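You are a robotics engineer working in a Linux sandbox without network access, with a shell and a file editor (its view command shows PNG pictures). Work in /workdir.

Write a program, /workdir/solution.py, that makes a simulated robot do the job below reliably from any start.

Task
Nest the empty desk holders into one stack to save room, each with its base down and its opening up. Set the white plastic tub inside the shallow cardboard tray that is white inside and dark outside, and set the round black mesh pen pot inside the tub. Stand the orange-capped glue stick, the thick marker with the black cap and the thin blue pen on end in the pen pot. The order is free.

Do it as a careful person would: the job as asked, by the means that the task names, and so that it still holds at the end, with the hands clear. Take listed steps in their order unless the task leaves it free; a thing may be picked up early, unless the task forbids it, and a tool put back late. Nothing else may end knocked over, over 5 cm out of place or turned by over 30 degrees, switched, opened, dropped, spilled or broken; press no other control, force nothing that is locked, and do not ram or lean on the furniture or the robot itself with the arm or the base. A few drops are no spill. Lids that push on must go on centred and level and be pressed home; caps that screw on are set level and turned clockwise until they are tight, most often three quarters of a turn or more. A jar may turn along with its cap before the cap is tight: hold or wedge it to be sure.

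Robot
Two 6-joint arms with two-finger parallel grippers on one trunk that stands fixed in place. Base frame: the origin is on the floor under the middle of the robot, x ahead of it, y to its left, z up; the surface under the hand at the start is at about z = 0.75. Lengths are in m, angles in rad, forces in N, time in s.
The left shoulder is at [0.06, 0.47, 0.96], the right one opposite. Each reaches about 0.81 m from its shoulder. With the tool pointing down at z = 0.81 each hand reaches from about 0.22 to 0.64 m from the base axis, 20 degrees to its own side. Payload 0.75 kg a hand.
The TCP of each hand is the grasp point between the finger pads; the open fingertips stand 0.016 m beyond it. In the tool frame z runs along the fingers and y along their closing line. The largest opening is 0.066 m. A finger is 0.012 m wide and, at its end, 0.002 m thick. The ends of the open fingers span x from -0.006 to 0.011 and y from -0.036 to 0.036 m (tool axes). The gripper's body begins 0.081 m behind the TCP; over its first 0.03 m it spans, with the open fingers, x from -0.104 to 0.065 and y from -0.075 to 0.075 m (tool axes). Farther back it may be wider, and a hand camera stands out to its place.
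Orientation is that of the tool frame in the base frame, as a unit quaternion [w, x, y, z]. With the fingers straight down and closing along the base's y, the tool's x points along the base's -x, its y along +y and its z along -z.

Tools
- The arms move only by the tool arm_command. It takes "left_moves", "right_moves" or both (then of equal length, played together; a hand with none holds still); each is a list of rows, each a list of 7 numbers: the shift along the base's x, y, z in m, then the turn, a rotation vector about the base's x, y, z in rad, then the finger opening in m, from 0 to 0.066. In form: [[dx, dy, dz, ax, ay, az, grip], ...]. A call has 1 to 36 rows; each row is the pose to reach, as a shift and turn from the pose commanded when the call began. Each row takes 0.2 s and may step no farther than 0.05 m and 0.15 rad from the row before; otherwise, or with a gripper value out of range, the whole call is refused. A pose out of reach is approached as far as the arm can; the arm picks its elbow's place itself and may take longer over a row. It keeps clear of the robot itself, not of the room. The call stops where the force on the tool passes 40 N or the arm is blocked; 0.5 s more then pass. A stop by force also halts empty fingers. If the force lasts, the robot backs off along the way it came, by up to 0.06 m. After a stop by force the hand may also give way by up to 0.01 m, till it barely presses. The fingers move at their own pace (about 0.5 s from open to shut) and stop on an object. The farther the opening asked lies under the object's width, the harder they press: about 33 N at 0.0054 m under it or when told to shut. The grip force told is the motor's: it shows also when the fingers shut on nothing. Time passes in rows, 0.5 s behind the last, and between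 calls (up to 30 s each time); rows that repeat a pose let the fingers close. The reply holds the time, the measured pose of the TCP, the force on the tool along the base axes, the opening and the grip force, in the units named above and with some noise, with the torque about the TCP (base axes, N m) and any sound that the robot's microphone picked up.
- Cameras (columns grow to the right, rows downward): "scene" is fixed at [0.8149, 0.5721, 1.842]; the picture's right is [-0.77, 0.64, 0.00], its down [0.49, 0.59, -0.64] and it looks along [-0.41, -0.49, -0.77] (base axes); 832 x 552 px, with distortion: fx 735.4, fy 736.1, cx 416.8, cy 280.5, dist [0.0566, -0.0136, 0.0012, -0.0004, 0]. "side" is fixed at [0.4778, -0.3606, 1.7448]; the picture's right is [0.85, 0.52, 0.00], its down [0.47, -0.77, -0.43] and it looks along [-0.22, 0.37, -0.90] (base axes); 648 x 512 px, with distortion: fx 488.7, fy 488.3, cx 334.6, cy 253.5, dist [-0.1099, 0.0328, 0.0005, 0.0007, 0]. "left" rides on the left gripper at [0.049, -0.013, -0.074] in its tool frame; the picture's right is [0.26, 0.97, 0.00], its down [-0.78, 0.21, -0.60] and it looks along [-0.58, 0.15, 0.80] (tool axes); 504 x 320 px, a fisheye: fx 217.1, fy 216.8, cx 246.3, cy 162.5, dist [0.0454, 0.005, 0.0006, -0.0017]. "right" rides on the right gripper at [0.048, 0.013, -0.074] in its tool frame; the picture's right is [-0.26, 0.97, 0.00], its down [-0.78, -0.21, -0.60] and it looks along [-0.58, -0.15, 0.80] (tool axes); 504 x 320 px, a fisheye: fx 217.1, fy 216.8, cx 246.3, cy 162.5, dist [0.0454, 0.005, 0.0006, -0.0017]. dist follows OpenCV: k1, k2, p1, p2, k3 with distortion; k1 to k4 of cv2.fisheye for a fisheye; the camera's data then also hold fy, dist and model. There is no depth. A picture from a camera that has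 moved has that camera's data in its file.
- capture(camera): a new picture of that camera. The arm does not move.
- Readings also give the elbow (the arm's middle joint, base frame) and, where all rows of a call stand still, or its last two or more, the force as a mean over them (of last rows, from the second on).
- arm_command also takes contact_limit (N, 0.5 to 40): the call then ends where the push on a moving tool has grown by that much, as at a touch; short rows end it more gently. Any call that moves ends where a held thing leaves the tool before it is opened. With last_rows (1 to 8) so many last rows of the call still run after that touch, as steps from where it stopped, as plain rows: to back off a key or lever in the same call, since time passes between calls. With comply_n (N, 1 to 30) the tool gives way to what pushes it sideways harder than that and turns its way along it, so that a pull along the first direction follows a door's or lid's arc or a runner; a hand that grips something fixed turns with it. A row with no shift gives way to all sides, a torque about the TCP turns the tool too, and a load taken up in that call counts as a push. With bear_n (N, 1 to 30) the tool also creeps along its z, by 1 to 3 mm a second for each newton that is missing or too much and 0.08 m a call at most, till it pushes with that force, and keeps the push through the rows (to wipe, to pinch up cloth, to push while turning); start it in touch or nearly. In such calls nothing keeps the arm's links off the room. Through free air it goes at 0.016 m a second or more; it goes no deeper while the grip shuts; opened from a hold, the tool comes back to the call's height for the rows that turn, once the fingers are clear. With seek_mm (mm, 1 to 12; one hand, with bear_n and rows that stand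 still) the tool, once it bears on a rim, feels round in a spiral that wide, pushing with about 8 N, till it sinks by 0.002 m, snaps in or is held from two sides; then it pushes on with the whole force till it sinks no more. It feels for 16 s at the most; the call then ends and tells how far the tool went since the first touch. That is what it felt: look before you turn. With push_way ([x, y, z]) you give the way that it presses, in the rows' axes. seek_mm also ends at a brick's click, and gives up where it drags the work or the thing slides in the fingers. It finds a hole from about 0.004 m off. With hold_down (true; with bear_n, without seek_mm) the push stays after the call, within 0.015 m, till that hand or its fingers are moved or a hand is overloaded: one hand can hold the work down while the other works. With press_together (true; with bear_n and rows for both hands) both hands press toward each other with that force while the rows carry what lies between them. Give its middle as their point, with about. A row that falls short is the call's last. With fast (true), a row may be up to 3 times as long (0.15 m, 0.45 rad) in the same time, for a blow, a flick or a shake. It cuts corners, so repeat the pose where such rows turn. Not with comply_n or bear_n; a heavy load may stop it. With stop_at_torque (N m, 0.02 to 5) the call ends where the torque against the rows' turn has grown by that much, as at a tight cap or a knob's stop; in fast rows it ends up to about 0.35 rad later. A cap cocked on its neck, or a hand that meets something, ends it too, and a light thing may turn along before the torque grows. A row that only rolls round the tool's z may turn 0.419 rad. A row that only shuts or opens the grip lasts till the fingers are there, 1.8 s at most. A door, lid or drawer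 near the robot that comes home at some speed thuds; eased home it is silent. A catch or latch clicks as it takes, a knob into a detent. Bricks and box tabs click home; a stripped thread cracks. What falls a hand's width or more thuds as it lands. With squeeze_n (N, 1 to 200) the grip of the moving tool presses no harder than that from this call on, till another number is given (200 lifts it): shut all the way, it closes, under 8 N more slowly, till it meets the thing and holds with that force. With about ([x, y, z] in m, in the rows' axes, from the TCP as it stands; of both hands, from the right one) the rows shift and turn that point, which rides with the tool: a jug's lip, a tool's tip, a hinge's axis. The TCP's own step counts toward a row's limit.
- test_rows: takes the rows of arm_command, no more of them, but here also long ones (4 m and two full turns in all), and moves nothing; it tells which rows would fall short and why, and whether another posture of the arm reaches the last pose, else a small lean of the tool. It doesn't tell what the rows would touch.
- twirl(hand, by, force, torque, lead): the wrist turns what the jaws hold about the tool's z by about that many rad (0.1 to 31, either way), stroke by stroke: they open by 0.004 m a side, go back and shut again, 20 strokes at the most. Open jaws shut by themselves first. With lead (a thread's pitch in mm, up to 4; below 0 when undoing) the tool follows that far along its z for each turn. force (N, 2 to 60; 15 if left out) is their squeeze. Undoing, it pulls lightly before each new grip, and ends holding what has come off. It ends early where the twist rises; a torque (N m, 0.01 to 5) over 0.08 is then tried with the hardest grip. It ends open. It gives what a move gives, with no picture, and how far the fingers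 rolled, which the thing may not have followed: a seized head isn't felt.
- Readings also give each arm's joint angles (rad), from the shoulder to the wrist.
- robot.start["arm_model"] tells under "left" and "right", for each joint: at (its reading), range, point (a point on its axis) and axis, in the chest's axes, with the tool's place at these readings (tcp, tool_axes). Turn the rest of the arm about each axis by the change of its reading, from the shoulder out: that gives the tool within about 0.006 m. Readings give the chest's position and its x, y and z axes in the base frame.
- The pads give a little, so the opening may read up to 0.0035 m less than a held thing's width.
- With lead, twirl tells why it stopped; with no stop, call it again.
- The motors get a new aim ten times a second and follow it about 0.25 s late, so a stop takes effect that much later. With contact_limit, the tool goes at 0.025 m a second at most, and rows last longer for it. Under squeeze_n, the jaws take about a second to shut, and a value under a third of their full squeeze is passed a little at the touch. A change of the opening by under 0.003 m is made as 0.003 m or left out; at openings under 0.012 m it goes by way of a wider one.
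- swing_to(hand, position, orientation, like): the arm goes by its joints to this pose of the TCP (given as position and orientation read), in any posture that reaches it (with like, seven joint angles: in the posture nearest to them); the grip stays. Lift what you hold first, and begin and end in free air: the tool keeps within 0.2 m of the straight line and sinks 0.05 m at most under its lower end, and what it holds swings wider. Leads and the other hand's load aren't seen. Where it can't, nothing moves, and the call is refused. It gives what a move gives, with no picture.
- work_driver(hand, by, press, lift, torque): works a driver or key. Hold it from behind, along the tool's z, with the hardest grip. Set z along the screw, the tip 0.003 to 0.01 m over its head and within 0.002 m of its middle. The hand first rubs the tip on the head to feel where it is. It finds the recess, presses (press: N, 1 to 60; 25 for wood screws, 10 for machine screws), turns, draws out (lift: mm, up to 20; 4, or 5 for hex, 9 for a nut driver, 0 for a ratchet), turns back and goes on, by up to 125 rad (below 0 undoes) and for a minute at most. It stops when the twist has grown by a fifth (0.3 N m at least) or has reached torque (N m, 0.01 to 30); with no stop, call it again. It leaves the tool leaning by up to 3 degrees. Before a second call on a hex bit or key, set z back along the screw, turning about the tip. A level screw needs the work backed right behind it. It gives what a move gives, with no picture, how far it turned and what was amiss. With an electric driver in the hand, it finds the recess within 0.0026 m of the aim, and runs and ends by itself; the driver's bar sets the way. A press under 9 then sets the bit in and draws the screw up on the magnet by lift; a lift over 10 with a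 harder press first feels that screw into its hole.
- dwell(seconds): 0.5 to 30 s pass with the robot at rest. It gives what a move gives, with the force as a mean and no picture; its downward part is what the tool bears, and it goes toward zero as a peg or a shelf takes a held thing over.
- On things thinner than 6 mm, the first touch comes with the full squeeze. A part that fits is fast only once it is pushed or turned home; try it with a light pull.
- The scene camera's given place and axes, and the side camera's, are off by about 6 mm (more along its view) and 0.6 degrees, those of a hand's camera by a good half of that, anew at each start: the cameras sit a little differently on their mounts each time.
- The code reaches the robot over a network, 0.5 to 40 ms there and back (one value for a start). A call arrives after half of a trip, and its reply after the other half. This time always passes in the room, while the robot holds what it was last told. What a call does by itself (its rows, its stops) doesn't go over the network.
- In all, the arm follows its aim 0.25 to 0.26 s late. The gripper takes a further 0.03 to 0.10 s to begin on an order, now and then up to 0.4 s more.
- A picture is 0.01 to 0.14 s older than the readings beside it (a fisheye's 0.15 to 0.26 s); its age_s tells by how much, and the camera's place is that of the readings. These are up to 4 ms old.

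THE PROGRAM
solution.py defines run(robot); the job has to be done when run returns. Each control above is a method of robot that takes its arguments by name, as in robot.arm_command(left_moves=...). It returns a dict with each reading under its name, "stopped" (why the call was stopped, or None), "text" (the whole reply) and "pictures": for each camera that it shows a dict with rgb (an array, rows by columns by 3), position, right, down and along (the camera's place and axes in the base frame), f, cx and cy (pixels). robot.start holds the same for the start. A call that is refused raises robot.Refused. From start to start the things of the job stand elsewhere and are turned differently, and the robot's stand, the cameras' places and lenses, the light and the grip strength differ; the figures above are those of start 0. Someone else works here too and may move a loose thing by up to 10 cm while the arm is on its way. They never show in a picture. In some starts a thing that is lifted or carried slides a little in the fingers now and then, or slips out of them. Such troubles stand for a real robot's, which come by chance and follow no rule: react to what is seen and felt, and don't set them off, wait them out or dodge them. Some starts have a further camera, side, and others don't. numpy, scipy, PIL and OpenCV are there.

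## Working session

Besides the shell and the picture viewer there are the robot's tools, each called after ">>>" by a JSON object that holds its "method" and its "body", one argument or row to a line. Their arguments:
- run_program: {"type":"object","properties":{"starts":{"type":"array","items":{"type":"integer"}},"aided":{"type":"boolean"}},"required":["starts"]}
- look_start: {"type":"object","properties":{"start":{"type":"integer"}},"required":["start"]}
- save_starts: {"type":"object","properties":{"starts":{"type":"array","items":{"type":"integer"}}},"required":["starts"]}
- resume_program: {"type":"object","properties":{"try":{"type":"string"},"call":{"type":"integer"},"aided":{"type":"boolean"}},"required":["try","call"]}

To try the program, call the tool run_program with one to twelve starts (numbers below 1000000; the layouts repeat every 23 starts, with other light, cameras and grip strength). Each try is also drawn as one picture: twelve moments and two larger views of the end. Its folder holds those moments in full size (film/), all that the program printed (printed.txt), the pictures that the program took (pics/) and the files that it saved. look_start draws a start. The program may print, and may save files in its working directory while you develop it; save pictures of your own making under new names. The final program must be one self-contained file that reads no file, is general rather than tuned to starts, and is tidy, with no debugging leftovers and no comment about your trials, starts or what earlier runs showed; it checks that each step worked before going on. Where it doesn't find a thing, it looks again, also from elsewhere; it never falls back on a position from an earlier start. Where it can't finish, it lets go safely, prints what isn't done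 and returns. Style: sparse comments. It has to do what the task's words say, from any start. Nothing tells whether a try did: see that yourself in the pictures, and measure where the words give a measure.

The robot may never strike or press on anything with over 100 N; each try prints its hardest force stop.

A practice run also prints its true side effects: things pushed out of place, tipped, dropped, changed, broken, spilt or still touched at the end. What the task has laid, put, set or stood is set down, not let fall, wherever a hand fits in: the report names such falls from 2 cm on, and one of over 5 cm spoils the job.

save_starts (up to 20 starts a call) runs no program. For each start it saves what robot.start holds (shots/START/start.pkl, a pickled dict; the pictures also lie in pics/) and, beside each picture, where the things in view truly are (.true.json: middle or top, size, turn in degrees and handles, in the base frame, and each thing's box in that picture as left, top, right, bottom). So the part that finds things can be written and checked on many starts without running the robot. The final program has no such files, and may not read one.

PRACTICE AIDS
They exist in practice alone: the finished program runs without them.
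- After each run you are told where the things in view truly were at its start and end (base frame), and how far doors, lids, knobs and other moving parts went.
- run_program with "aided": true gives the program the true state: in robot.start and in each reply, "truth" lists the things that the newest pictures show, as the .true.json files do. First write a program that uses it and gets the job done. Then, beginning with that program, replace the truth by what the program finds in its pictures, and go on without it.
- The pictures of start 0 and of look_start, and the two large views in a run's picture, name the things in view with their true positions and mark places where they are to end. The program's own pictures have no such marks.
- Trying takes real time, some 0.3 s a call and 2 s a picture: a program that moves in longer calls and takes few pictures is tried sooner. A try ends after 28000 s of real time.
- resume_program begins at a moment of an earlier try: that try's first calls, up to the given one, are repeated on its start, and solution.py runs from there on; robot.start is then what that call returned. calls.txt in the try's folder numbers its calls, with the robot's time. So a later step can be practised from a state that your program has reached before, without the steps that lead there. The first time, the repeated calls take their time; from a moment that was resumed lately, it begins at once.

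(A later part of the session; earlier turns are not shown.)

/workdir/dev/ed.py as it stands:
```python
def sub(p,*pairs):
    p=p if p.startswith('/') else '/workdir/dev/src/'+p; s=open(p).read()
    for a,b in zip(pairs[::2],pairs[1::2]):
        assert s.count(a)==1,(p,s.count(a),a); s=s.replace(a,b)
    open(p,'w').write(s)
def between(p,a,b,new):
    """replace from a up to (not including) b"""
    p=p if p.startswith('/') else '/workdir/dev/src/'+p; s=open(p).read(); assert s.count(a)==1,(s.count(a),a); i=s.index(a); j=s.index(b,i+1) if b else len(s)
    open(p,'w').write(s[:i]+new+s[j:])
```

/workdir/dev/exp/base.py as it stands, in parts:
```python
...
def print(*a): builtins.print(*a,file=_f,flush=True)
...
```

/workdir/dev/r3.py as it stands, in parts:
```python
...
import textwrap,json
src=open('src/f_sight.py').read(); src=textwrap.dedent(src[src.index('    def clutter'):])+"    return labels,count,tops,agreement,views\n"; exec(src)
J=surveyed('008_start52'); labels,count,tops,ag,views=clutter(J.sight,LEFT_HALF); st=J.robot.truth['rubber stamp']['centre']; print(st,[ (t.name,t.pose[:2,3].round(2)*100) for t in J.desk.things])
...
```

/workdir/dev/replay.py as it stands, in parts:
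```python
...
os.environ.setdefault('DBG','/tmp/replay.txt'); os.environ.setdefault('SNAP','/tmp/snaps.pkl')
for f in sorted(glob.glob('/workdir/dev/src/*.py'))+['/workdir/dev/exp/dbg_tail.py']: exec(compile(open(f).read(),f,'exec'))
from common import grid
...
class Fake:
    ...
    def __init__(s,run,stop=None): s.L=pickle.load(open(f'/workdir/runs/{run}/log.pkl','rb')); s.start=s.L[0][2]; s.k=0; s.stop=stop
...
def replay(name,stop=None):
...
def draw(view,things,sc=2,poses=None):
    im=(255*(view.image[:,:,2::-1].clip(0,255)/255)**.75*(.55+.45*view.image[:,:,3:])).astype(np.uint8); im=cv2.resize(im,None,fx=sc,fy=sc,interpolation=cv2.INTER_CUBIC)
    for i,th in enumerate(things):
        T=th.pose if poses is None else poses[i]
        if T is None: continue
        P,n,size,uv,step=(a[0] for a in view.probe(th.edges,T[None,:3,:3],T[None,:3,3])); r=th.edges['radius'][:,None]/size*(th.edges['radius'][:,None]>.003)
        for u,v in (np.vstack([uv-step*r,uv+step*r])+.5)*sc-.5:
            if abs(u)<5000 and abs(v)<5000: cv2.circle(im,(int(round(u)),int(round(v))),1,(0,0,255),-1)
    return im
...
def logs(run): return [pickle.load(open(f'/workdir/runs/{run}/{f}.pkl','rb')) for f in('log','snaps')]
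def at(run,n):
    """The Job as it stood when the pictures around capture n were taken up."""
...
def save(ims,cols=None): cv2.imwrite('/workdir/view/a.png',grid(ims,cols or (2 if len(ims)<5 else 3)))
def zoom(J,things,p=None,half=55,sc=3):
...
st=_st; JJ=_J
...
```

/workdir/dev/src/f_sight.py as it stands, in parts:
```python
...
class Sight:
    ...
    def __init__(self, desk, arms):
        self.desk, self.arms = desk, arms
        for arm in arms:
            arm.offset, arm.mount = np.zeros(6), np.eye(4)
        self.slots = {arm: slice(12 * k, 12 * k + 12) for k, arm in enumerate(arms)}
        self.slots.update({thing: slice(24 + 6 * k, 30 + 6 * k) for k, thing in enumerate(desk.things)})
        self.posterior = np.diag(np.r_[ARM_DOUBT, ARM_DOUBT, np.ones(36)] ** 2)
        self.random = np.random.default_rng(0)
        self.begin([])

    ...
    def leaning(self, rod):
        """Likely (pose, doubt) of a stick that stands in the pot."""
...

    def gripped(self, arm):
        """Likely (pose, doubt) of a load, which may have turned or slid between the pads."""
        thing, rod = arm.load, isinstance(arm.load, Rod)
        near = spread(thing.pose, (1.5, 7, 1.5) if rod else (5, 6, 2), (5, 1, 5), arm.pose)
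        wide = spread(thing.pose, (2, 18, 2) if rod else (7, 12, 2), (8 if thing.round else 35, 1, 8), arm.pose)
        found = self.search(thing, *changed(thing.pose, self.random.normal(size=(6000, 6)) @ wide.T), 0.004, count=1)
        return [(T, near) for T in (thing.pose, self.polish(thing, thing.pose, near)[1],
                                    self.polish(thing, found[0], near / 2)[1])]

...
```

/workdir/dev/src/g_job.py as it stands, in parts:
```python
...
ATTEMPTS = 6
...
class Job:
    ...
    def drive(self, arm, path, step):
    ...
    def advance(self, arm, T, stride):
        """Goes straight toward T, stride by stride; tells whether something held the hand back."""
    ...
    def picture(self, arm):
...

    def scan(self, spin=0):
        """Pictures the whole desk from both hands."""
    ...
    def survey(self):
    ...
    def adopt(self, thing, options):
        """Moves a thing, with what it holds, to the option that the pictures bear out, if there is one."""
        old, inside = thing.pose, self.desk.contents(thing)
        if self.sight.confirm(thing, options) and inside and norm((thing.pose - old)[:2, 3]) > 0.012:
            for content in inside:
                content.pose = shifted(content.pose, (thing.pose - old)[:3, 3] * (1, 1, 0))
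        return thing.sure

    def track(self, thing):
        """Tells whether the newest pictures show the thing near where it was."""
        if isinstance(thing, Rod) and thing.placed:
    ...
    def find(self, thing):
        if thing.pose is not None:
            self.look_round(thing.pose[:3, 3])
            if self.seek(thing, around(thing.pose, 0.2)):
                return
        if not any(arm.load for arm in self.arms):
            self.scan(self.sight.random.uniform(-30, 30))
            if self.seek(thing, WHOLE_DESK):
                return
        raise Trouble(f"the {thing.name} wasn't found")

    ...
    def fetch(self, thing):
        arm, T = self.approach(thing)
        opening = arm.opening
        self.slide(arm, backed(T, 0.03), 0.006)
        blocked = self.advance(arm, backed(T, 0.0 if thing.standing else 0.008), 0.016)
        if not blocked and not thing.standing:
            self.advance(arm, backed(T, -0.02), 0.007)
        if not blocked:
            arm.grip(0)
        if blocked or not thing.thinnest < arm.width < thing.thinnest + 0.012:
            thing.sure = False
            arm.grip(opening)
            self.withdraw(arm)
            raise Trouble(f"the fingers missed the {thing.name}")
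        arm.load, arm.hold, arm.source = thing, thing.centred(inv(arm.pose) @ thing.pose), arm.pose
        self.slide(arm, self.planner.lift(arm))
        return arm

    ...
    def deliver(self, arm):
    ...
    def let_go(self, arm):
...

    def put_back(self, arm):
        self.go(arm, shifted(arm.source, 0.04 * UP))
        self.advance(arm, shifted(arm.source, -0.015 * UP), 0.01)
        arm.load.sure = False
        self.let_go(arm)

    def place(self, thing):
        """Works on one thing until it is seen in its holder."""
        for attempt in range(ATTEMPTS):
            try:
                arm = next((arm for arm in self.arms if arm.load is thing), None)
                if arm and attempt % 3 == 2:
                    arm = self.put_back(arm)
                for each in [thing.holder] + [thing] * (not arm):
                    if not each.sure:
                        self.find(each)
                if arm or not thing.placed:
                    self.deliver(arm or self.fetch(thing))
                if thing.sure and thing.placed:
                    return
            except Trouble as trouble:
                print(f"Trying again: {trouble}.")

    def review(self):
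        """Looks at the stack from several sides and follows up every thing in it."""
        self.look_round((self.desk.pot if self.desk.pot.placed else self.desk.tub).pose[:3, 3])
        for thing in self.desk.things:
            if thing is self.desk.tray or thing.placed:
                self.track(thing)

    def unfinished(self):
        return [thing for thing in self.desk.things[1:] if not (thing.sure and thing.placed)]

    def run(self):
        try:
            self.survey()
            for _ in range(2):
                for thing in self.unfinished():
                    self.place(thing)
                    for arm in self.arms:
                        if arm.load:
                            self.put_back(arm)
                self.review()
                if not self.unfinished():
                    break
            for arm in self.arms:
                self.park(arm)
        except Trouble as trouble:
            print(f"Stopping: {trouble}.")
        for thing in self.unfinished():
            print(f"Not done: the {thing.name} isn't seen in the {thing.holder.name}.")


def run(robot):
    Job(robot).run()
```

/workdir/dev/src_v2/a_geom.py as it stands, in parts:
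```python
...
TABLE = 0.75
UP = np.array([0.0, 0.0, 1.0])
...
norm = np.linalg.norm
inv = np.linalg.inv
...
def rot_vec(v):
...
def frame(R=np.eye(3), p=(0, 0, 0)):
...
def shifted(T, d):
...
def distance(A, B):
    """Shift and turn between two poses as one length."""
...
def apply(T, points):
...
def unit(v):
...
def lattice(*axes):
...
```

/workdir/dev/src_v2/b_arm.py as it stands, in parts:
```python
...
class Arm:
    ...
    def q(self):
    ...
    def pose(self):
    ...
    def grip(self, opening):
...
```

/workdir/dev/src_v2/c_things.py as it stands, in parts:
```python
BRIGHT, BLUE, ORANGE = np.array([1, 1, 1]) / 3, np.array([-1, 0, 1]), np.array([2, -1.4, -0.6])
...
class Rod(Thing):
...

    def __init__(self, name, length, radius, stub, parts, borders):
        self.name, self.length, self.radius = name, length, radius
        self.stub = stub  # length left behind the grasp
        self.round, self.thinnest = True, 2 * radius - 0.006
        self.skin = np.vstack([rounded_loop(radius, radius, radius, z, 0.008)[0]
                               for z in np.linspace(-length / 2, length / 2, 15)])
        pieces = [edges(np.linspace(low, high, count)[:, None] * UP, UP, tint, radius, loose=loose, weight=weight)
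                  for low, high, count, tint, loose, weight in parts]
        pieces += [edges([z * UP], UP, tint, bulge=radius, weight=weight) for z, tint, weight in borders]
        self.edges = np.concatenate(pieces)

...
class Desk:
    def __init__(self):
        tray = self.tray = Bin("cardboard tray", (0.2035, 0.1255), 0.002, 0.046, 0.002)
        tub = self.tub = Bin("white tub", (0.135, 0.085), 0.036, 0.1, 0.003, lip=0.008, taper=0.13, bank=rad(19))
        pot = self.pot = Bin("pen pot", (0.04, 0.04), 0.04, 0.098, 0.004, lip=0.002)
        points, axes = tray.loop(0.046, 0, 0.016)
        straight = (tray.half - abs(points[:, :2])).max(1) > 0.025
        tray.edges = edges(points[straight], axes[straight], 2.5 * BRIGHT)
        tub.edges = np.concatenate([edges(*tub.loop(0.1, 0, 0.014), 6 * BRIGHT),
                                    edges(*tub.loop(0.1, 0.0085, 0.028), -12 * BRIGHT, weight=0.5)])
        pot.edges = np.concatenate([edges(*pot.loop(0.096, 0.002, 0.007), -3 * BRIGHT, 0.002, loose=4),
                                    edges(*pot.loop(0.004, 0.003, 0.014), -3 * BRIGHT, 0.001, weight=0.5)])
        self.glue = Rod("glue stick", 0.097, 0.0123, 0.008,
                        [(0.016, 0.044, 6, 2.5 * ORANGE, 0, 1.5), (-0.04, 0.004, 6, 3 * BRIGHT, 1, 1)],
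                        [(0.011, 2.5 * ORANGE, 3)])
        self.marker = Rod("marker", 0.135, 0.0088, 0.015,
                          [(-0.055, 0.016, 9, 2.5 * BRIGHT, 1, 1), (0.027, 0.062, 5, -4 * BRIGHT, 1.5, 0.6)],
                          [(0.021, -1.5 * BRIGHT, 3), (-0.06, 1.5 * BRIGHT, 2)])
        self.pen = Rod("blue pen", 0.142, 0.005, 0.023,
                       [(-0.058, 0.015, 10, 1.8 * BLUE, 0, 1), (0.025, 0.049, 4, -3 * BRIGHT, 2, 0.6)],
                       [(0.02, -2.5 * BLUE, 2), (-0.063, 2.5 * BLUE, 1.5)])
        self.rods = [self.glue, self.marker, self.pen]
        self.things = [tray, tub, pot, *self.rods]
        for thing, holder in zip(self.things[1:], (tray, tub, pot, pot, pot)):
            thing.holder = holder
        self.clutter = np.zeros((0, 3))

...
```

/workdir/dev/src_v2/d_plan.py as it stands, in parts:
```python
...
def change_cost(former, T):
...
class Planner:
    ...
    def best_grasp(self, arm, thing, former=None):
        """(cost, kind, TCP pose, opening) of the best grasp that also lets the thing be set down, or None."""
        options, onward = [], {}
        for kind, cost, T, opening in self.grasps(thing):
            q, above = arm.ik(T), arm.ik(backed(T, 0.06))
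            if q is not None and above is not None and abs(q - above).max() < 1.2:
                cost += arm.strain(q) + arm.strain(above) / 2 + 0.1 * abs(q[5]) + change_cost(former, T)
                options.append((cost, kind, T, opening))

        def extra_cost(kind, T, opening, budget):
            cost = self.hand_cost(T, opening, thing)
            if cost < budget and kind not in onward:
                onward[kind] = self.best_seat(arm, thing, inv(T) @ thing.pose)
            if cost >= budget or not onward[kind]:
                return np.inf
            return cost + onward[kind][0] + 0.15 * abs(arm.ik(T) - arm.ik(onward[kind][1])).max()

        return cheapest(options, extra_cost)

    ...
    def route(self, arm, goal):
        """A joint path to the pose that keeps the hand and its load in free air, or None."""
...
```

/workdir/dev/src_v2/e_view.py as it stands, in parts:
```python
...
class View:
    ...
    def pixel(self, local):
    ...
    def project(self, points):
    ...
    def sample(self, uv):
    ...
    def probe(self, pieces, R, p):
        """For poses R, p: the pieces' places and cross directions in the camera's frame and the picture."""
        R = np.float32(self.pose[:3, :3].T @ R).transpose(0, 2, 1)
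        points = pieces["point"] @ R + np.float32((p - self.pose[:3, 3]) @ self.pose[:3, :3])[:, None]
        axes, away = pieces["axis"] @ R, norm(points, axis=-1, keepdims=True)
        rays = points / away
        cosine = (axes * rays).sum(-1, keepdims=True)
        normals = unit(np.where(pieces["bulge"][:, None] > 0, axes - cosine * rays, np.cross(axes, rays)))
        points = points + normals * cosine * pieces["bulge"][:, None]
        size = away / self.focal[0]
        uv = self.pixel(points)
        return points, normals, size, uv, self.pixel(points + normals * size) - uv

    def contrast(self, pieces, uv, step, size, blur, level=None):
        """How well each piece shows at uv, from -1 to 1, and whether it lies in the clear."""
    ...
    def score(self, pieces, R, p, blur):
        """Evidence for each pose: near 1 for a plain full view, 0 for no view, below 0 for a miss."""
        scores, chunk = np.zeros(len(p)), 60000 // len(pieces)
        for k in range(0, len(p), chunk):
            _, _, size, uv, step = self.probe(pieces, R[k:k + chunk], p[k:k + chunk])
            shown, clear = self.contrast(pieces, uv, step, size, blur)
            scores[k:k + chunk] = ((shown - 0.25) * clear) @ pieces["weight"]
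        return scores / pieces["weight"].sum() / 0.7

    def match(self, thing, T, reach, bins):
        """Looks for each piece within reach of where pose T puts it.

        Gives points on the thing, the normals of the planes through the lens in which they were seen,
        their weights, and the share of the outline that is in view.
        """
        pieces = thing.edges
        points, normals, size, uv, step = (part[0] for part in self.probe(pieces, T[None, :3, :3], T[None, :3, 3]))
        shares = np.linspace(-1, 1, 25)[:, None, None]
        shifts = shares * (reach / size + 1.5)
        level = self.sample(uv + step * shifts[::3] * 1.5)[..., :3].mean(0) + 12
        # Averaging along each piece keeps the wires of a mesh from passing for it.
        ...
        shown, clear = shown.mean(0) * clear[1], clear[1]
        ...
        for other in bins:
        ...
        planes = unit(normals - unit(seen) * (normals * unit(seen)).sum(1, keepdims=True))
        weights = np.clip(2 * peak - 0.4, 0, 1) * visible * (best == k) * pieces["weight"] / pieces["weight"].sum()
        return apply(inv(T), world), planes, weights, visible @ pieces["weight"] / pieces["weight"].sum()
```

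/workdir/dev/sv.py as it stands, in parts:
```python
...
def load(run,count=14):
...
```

View /workdir/view/a.png

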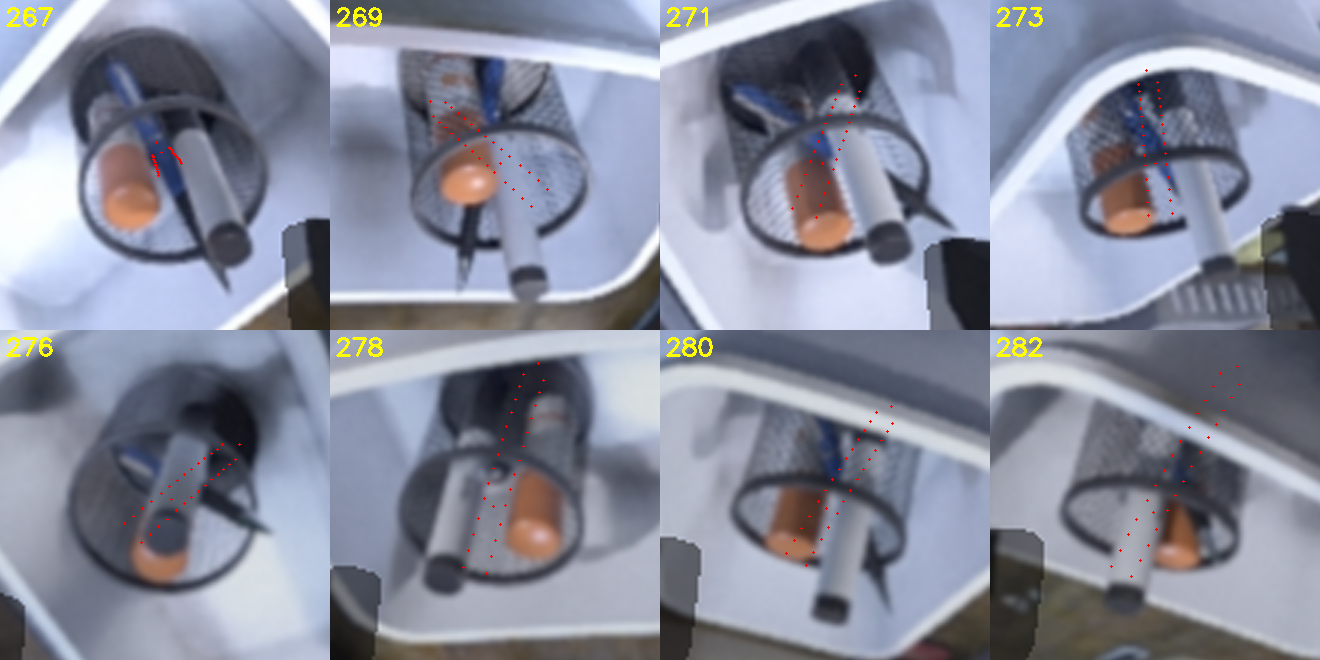

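```bash
cd /workdir/dev; cat > /tmp/e.py <<'EOF'
import sys; sys.path.insert(0,'/workdir/dev')
from ed import *
sub('e_view.py',
'''        """For poses R, p: the pieces' places and cross directions in the camera's frame and the picture."""''',
'''        """For poses R, p: the pieces' places and cross directions in the camera's frame and the picture.

        Their weights come last; a piece seen end on counts for little.
        """''',
'''        return points, normals, size, uv, self.pixel(points + normals * size) - uv
''','''        weights = pieces["weight"] / pieces["weight"].sum() * np.minimum(8 * (1 - cosine[..., 0] ** 2), 1)
        return points, normals, size, uv, self.pixel(points + normals * size) - uv, weights
''',
'''            _, _, size, uv, step = self.probe(pieces, R[k:k + chunk], p[k:k + chunk])
''','''            _, _, size, uv, step, weights = self.probe(pieces, R[k:k + chunk], p[k:k + chunk])
''',
'''((shown - 0.25) * clear) @ pieces["weight"]
        return scores / pieces["weight"].sum() / 0.7''','''((shown - 0.25) * clear * weights).sum(1)
        return scores / 0.7''',
'''        points, normals, size, uv, step = (part[0] for part in self.probe(pieces, T[None, :3, :3], T[None, :3, 3]))
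''','''        points, normals, size, uv, step, weights = (a[0] for a in self.probe(pieces, T[None, :3, :3], T[None, :3, 3]))
''',
'''        weights = np.clip(2 * peak - 0.4, 0, 1) * visible * (best == k) * pieces["weight"] / pieces["weight"].sum()
        return apply(inv(T), world), planes, weights, visible @ pieces["weight"] / pieces["weight"].sum()
''','''        found = np.clip(2 * peak - 0.4, 0, 1) * visible * (best == k)
        return apply(inv(T), world), planes, found * weights, visible @ weights
''')
sub('/workdir/dev/replay.py','P,n,size,uv,step=','P,n,size,uv,step,_=')
EOF
python3 /tmp/e.py; cat > /tmp/t.py <<'EOF'
import sys; sys.path.insert(0,'/workdir/dev')
from replay import *
ims=[]
for n in (266,275,283,323):
    J=at('011_start72',n); pen=J.desk.pen
    J.track(J.desk.pot)
    for T,_ in J.sight.leaning(pen): print('   ',(T[:3,3]*1e3).round(),T[:3,2].round(2),[round(v.score(pen.edges,T[None,:3,:3],T[None,:3,3],.001)[0],2) for v in J.sight.views])
    ok=J.track(pen); print(n,ok,st(pen),pen.pose[:3,2])
    ims+=zoom(J,[pen],half=50,sc=3)
save(ims,4)
EOF
python3 /tmp/t.py | sed 's/np.float64//g'
```

```text
    [383. -14. 831.] [-0.03 -0.01  1.  ] [(-0.19), (-0.24), (-0.16), (-0.28)]
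    [393.  21. 828.] [-0.12 -0.14  0.98] [(0.44), (-0.39), (-0.31), (-0.24)]
    [394. -10. 825.] [ 0.28 -0.18  0.94] [(-0.32), (0.31), (-0.34), (-0.21)]
266 False blue pen @[383 -14 831] lean 2 sup 0.33/2.05 err [-12 -23  13] tilt 82 [-0.0289 -0.0059  0.9996]
    [390.  15. 825.] [-0.18 -0.26  0.95] [(-0.3), (-0.22), (-0.28), (-0.29)]
    [385.   9. 819.] [-0.62  0.1   0.78] [(-0.36), (-0.21), (0.3), (-0.3)]
    [422.  18. 829.] [-0.09  0.2   0.98] [(-0.28), (-0.29), (0.08), (-0.32)]
275 False blue pen @[390  15 825] lean 18 sup 0.07/2.24 err [-5  6  7] tilt 82 [-0.1838 -0.256   0.949 ]
    [390.  15. 825.] [-0.18 -0.26  0.95] [(-0.33), (-0.25), (-0.3), (-0.28)]
    [382.   8. 819.] [-0.57  0.16  0.8 ] [(-0.28), (-0.26), (-0.33), (0.19)]
    [387.  14. 820.] [0.08 0.5  0.86] [(0.04), (-0.08), (-0.26), (-0.14)]
283 False blue pen @[390  15 825] lean 18 sup 0.08/2.24 err [-5  6  7] tilt 82 [-0.1835 -0.2559  0.9491]
    [394.  25. 826.] [-0.06 -0.28  0.96] [(-0.21), (-0.33), (-0.31), (-0.35)]
    [375.   6. 825.] [-0.15  0.33  0.93] [(-0.01), (-0.23), (0.17), (-0.12)]
    [383.   9. 825.] [-0.33 -0.16  0.93] [(-0.35), (-0.24), (0.08), (-0.36)]
323 False blue pen @[394  25 826] lean 17 sup 0.19/2.18 err [-1 16  8] tilt 82 [-0.0609 -0.2781  0.9586]
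```

```bash
cd /workdir/dev; cat > /tmp/t.py <<'EOF'
import sys; sys.path.insert(0,'/workdir/dev')
from replay import *
from scipy.optimize import least_squares
J=at('011_start72',266); pen=J.desk.pen; J.track(J.desk.pot); V=J.sight.views; p=apply(J.desk.pot.pose,UP*.08)
px=lambda v,a:v.project(p)+(np.array(a)-165)/3
tri=lambda obs:least_squares(lambda X:np.concatenate([V[k].project(X)-px(V[k],a) for k,a in obs]),p).x
lo=tri([(0,(112,62)),(2,(70,90))]); hi=tri([(0,(228,290)),(1,(133,290)),(2,(295,230))])
print(lo*1e3,hi*1e3,norm(hi-lo),J.desk.pot.pose[:3,3]*1e3)
a=unit(hi-lo); T=frame(rot_vec(unit(np.cross(UP,a))*np.arccos(a[2])),hi-a*.071); print(a.round(2),T[:3,3]*1e3)
for v in V:
    _,_,size,uv,step,w=v.probe(pen.edges,T[None,:3,:3],T[None,:3,3]); s,c=v.contrast(pen.edges,uv,step,size,.001); print((s*c*10).round().astype(int)[0], v.score(pen.edges,T[None,:3,:3],T[None,:3,3],.001).round(2))
pen.pose=T; save(zoom(J,[pen],half=45,sc=4),4)
EOF
python3 /tmp/t.py | sed 's/np.float64//g'
```

```text
[377.8797 -24.7975 774.2391] [398.6994  49.5445 875.8843] 0.12763983907599233 [386.7458   6.8292 754.1049]
[0.16 0.58 0.8 ] [387.1184   8.1916 819.3439]
[2 2 2 2 1 4 3 7 6 4 1 0 0 1 5 1] [0.05]
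[ 0  0  2  3  2  2  2  0  0  0  0  6  7  7  4 -2] [-0.1]
[2 0 0 0 0 1 1 7 2 1 0 0 5 4 1 3] [-0.12]
[0 0 0 0 0 3 5 7 1 2 0 0 0 3 5 0] [-0.09]
```

View /workdir/view/a.png

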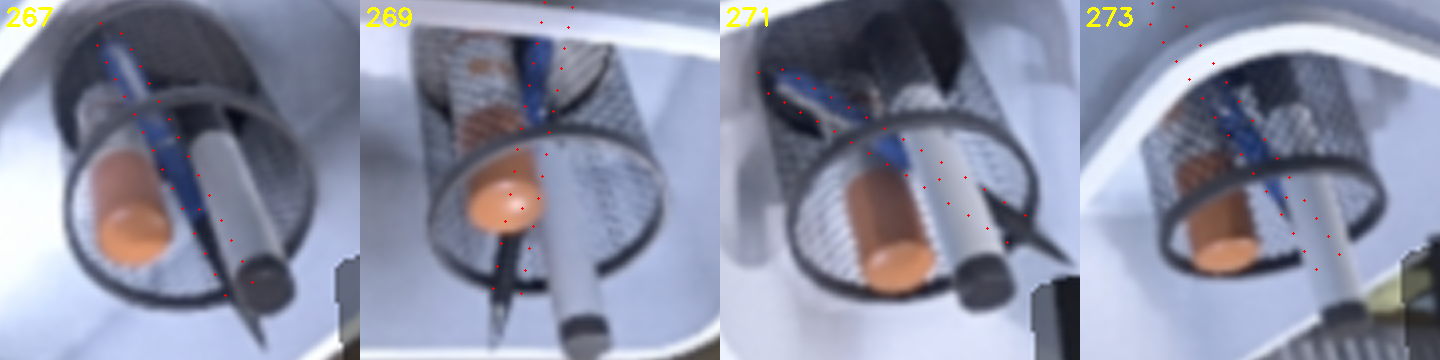

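```bash
cd /workdir/dev; cat > /tmp/t.py <<'EOF'
import sys; sys.path.insert(0,'/workdir/dev')
from replay import *
for run in sys.argv[1:]:
  for s in logs(run)[1]:
    if len(s['shots']) not in(2,4): continue
    J=at(run,s['shots'][0]); D=J.desk
    if not D.pot.placed or any(a.load for a in J.arms): continue
    J.track(D.pot); pts=apply(D.pot.pose,lattice(*[np.linspace(-.028,.028,15)]*2,np.linspace(.01,.095,20)))
    c=np.stack([v.sample(v.project(pts)) for v in J.sight.views]); out=[]
    for hue,rod in((ORANGE,D.glue),(BLUE,D.pen)):
        h=c[...,:3]@hue/(c[...,:3].mean(-1)+12)*(c[...,3]>.99)
        out.append(f'{int(rod.placed)} top2 {np.sort(np.sort(h,0)[-2])[-3]:.2f} top1 {np.sort(h.max(0))[-10]:.2f} med {np.median(h[h!=0]):.2f}')
    print(run[-2:],s['shots'][0],len(s['shots']),*out,sep=' | ')
EOF
python3 /tmp/t.py 011_start70 011_start71 011_start72 011_start73
```

```text
71 | 95 | 2 | 0 top2 -0.01 top1 0.05 med -0.18 | 0 top2 0.27 top1 0.35 med 0.21
71 | 158 | 4 | 0 top2 0.00 top1 0.00 med -0.05 | 0 top2 0.16 top1 0.30 med 0.08
71 | 197 | 2 | 1 top2 1.33 top1 1.40 med -0.13 | 0 top2 0.26 top1 0.30 med 0.16
71 | 236 | 2 | 1 top2 -0.00 top1 1.17 med -0.19 | 0 top2 0.27 top1 0.34 med 0.21
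71 | 274 | 2 | 1 top2 -0.00 top1 1.19 med -0.17 | 1 top2 0.26 top1 0.92 med 0.19
71 | 278 | 4 | 1 top2 1.50 top1 1.60 med -0.11 | 1 top2 0.89 top1 1.01 med 0.14
72 | 98 | 2 | 0 top2 -0.20 top1 0.00 med -0.27 | 0 top2 0.35 top1 0.46 med 0.29
72 | 147 | 4 | 0 top2 0.00 top1 0.00 med -0.12 | 0 top2 0.20 top1 0.36 med 0.13
72 | 185 | 2 | 1 top2 1.31 top1 1.41 med -0.18 | 0 top2 0.32 top1 0.36 med 0.20
72 | 222 | 2 | 1 top2 -0.00 top1 1.17 med -0.22 | 0 top2 0.35 top1 0.40 med 0.24
72 | 262 | 2 | 1 top2 -0.00 top1 1.46 med -0.20 | 1 top2 0.00 top1 0.82 med 0.24
72 | 267 | 4 | 1 top2 1.26 top1 1.29 med -0.22 | 1 top2 0.99 top1 1.10 med 0.26
72 | 276 | 4 | 1 top2 1.33 top1 1.45 med -0.18 | 1 top2 0.70 top1 0.95 med 0.20
72 | 284 | 4 | 1 top2 1.33 top1 1.45 med -0.18 | 1 top2 0.73 top1 0.92 med 0.19
72 | 324 | 4 | 1 top2 1.15 top1 1.32 med -0.20 | 1 top2 0.79 top1 0.96 med 0.22
73 | 93 | 2 | 0 top2 -0.14 top1 0.00 med -0.27 | 0 top2 0.36 top1 0.40 med 0.28
73 | 126 | 2 | 1 top2 1.22 top1 1.25 med -0.22 | 0 top2 0.33 top1 0.38 med 0.24
73 | 165 | 2 | 1 top2 0.86 top1 1.24 med -0.20 | 0 top2 0.31 top1 0.38 med 0.23
73 | 185 | 4 | 1 top2 -0.00 top1 1.00 med -0.10 | 0 top2 0.12 top1 0.21 med 0.13
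73 | 236 | 2 | 1 top2 0.91 top1 1.44 med -0.13 | 1 top2 0.21 top1 0.75 med 0.15
73 | 241 | 4 | 1 top2 1.36 top1 1.43 med -0.18 | 1 top2 0.81 top1 0.90 med 0.20
73 | 249 | 4 | 1 top2 1.32 top1 1.40 med -0.17 | 1 top2 0.92 top1 1.04 med 0.19
```

```bash
cd /workdir/dev; cat > /tmp/e.py <<'EOF'
import sys; sys.path.insert(0,'/workdir/dev')
from ed import *
sub('c_things.py',
'''    def __init__(self, name, length, radius, stub, parts, borders):
        self.name, self.length, self.radius = name, length, radius
''','''    def __init__(self, name, length, radius, stub, hue, parts, borders):
        self.name, self.length, self.radius, self.hue = name, length, radius, hue
''',
'0.097, 0.0123, 0.008,','0.097, 0.0123, 0.008, ORANGE,',
'0.135, 0.0088, 0.015,','0.135, 0.0088, 0.015, np.zeros(3),',
'0.142, 0.005, 0.023,','0.142, 0.005, 0.023, BLUE,')
sub('f_sight.py',
'''    def gripped(self, arm):''','''    def glimpse(self, rod):
        """Whether the stick's colour shows in the pot from two sides; mesh and neighbours may hide its outline."""
        points = apply(rod.holder.pose, lattice(*[np.linspace(-0.028, 0.028, 15)] * 2, np.linspace(0.01, 0.095, 20)))
        colours = np.stack([view.sample(view.project(points)) for view in self.views])
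        hues = colours[..., :3] @ rod.hue / (colours[..., :3].mean(-1) + 12)
        shown = (hues - np.median(hues, 1, keepdims=True) > 0.33) & (colours[..., 3] > 0.99)
        return (shown.sum(0) >= 2).sum() >= 3

    def gripped(self, arm):''')
sub('d_plan.py',
'''        self.desk, self.arms = desk, arms

    def nearest_arm''','''        self.desk, self.arms = desk, arms
        self.misses = []

    def nearest_arm''',
'''0.1 * abs(q[5]) + change_cost(former, T)
                options''','''0.1 * abs(q[5]) + change_cost(former, T)
                cost += 2 * sum(distance(miss, T) < 0.015 for miss in self.misses)
                options''')
sub('g_job.py',
'''(thing.pose - old)[:3, 3] * (1, 1, 0))
        return thing.sure
''','''(thing.pose - old)[:3, 3] * (1, 1, 0))
        if not thing.sure and isinstance(thing, Rod) and thing.placed:
            thing.sure = self.sight.glimpse(thing)
        return thing.sure
''',
'''        if not any(arm.load for arm in self.arms):
            self.scan(''','''        if not any(arm.load for arm in self.arms) and not (isinstance(thing, Rod) and thing.placed):
            self.scan(''',
'''            thing.sure = False
            arm.grip(opening)
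''','''            thing.sure = False
            self.planner.misses.append(T)
            arm.grip(opening)
''')
between('g_job.py','    def put_back(self, arm):','    def review(self):','''    def put_back(self, arm):
        """Sets the load down where it came from or, with no way there, right under the hand."""
        path = self.planner.route(arm, shifted(arm.source, 0.04 * UP))
        if path:
            self.drive(arm, path, 0.02)
        self.advance(arm, shifted(arm.pose, (TABLE - 0.02 - arm.load.foot) * UP), 0.01)
        arm.load.sure = False
        self.let_go(arm)

    def attempt(self, action, *arguments):
        try:
            action(*arguments)
        except (Trouble, self.robot.Refused) as trouble:
            print(f"Setback: {trouble}.")

    def empty_hands(self):
        for arm in self.arms * 3:
            if arm.load:
                self.attempt(self.put_back, arm)

    def proceed(self, thing):
        """Takes a thing from wherever it is now into its holder."""
        arm = next((arm for arm in self.arms if arm.load is thing), None)
        for each in [thing.holder] + [thing] * (not arm):
            if not each.sure:
                self.find(each)
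        if arm or not thing.placed:
            self.deliver(arm or self.fetch(thing))

    def place(self, thing):
        for count in range(1, ATTEMPTS + 1):
            self.attempt(self.proceed, thing)
            if thing.sure and thing.placed and not any(arm.load for arm in self.arms):
                return
            if count % 3 == 0:
                self.empty_hands()

''')
between('g_job.py','    def run(self):','def run(robot):','''    def work(self):
        self.survey()
        for _ in range(2):
            for thing in self.unfinished():
                if thing.holder is self.desk.tray or thing.holder.placed:
                    self.place(thing)
            self.attempt(self.review)
            if not self.unfinished():
                break

    def run(self):
        self.attempt(self.work)
        self.empty_hands()
        for arm in self.arms:
            self.attempt(self.park, arm)
        for thing in self.unfinished():
            print(f"Not done: the {thing.name} isn't seen in the {thing.holder.name}.")


''')
EOF
python3 /tmp/e.py; ./build.sh; python3 replay.py 011_start71; tail -3 /tmp/replay.txt | cut -c1-150
```

```text
1459 ../solution.py
 53   advance r [431 -56 850] h95 t19 camlow e[-1 13 -3] 0.5d w6.0 lag[-1, 0, 2, -3] 
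 56   advance r [431 -56 818] h95 t19 camlow e[ 0 16 22] 1.2d w6.0 TOUCH lag[4, 5] 
 56 diverged at 57
```

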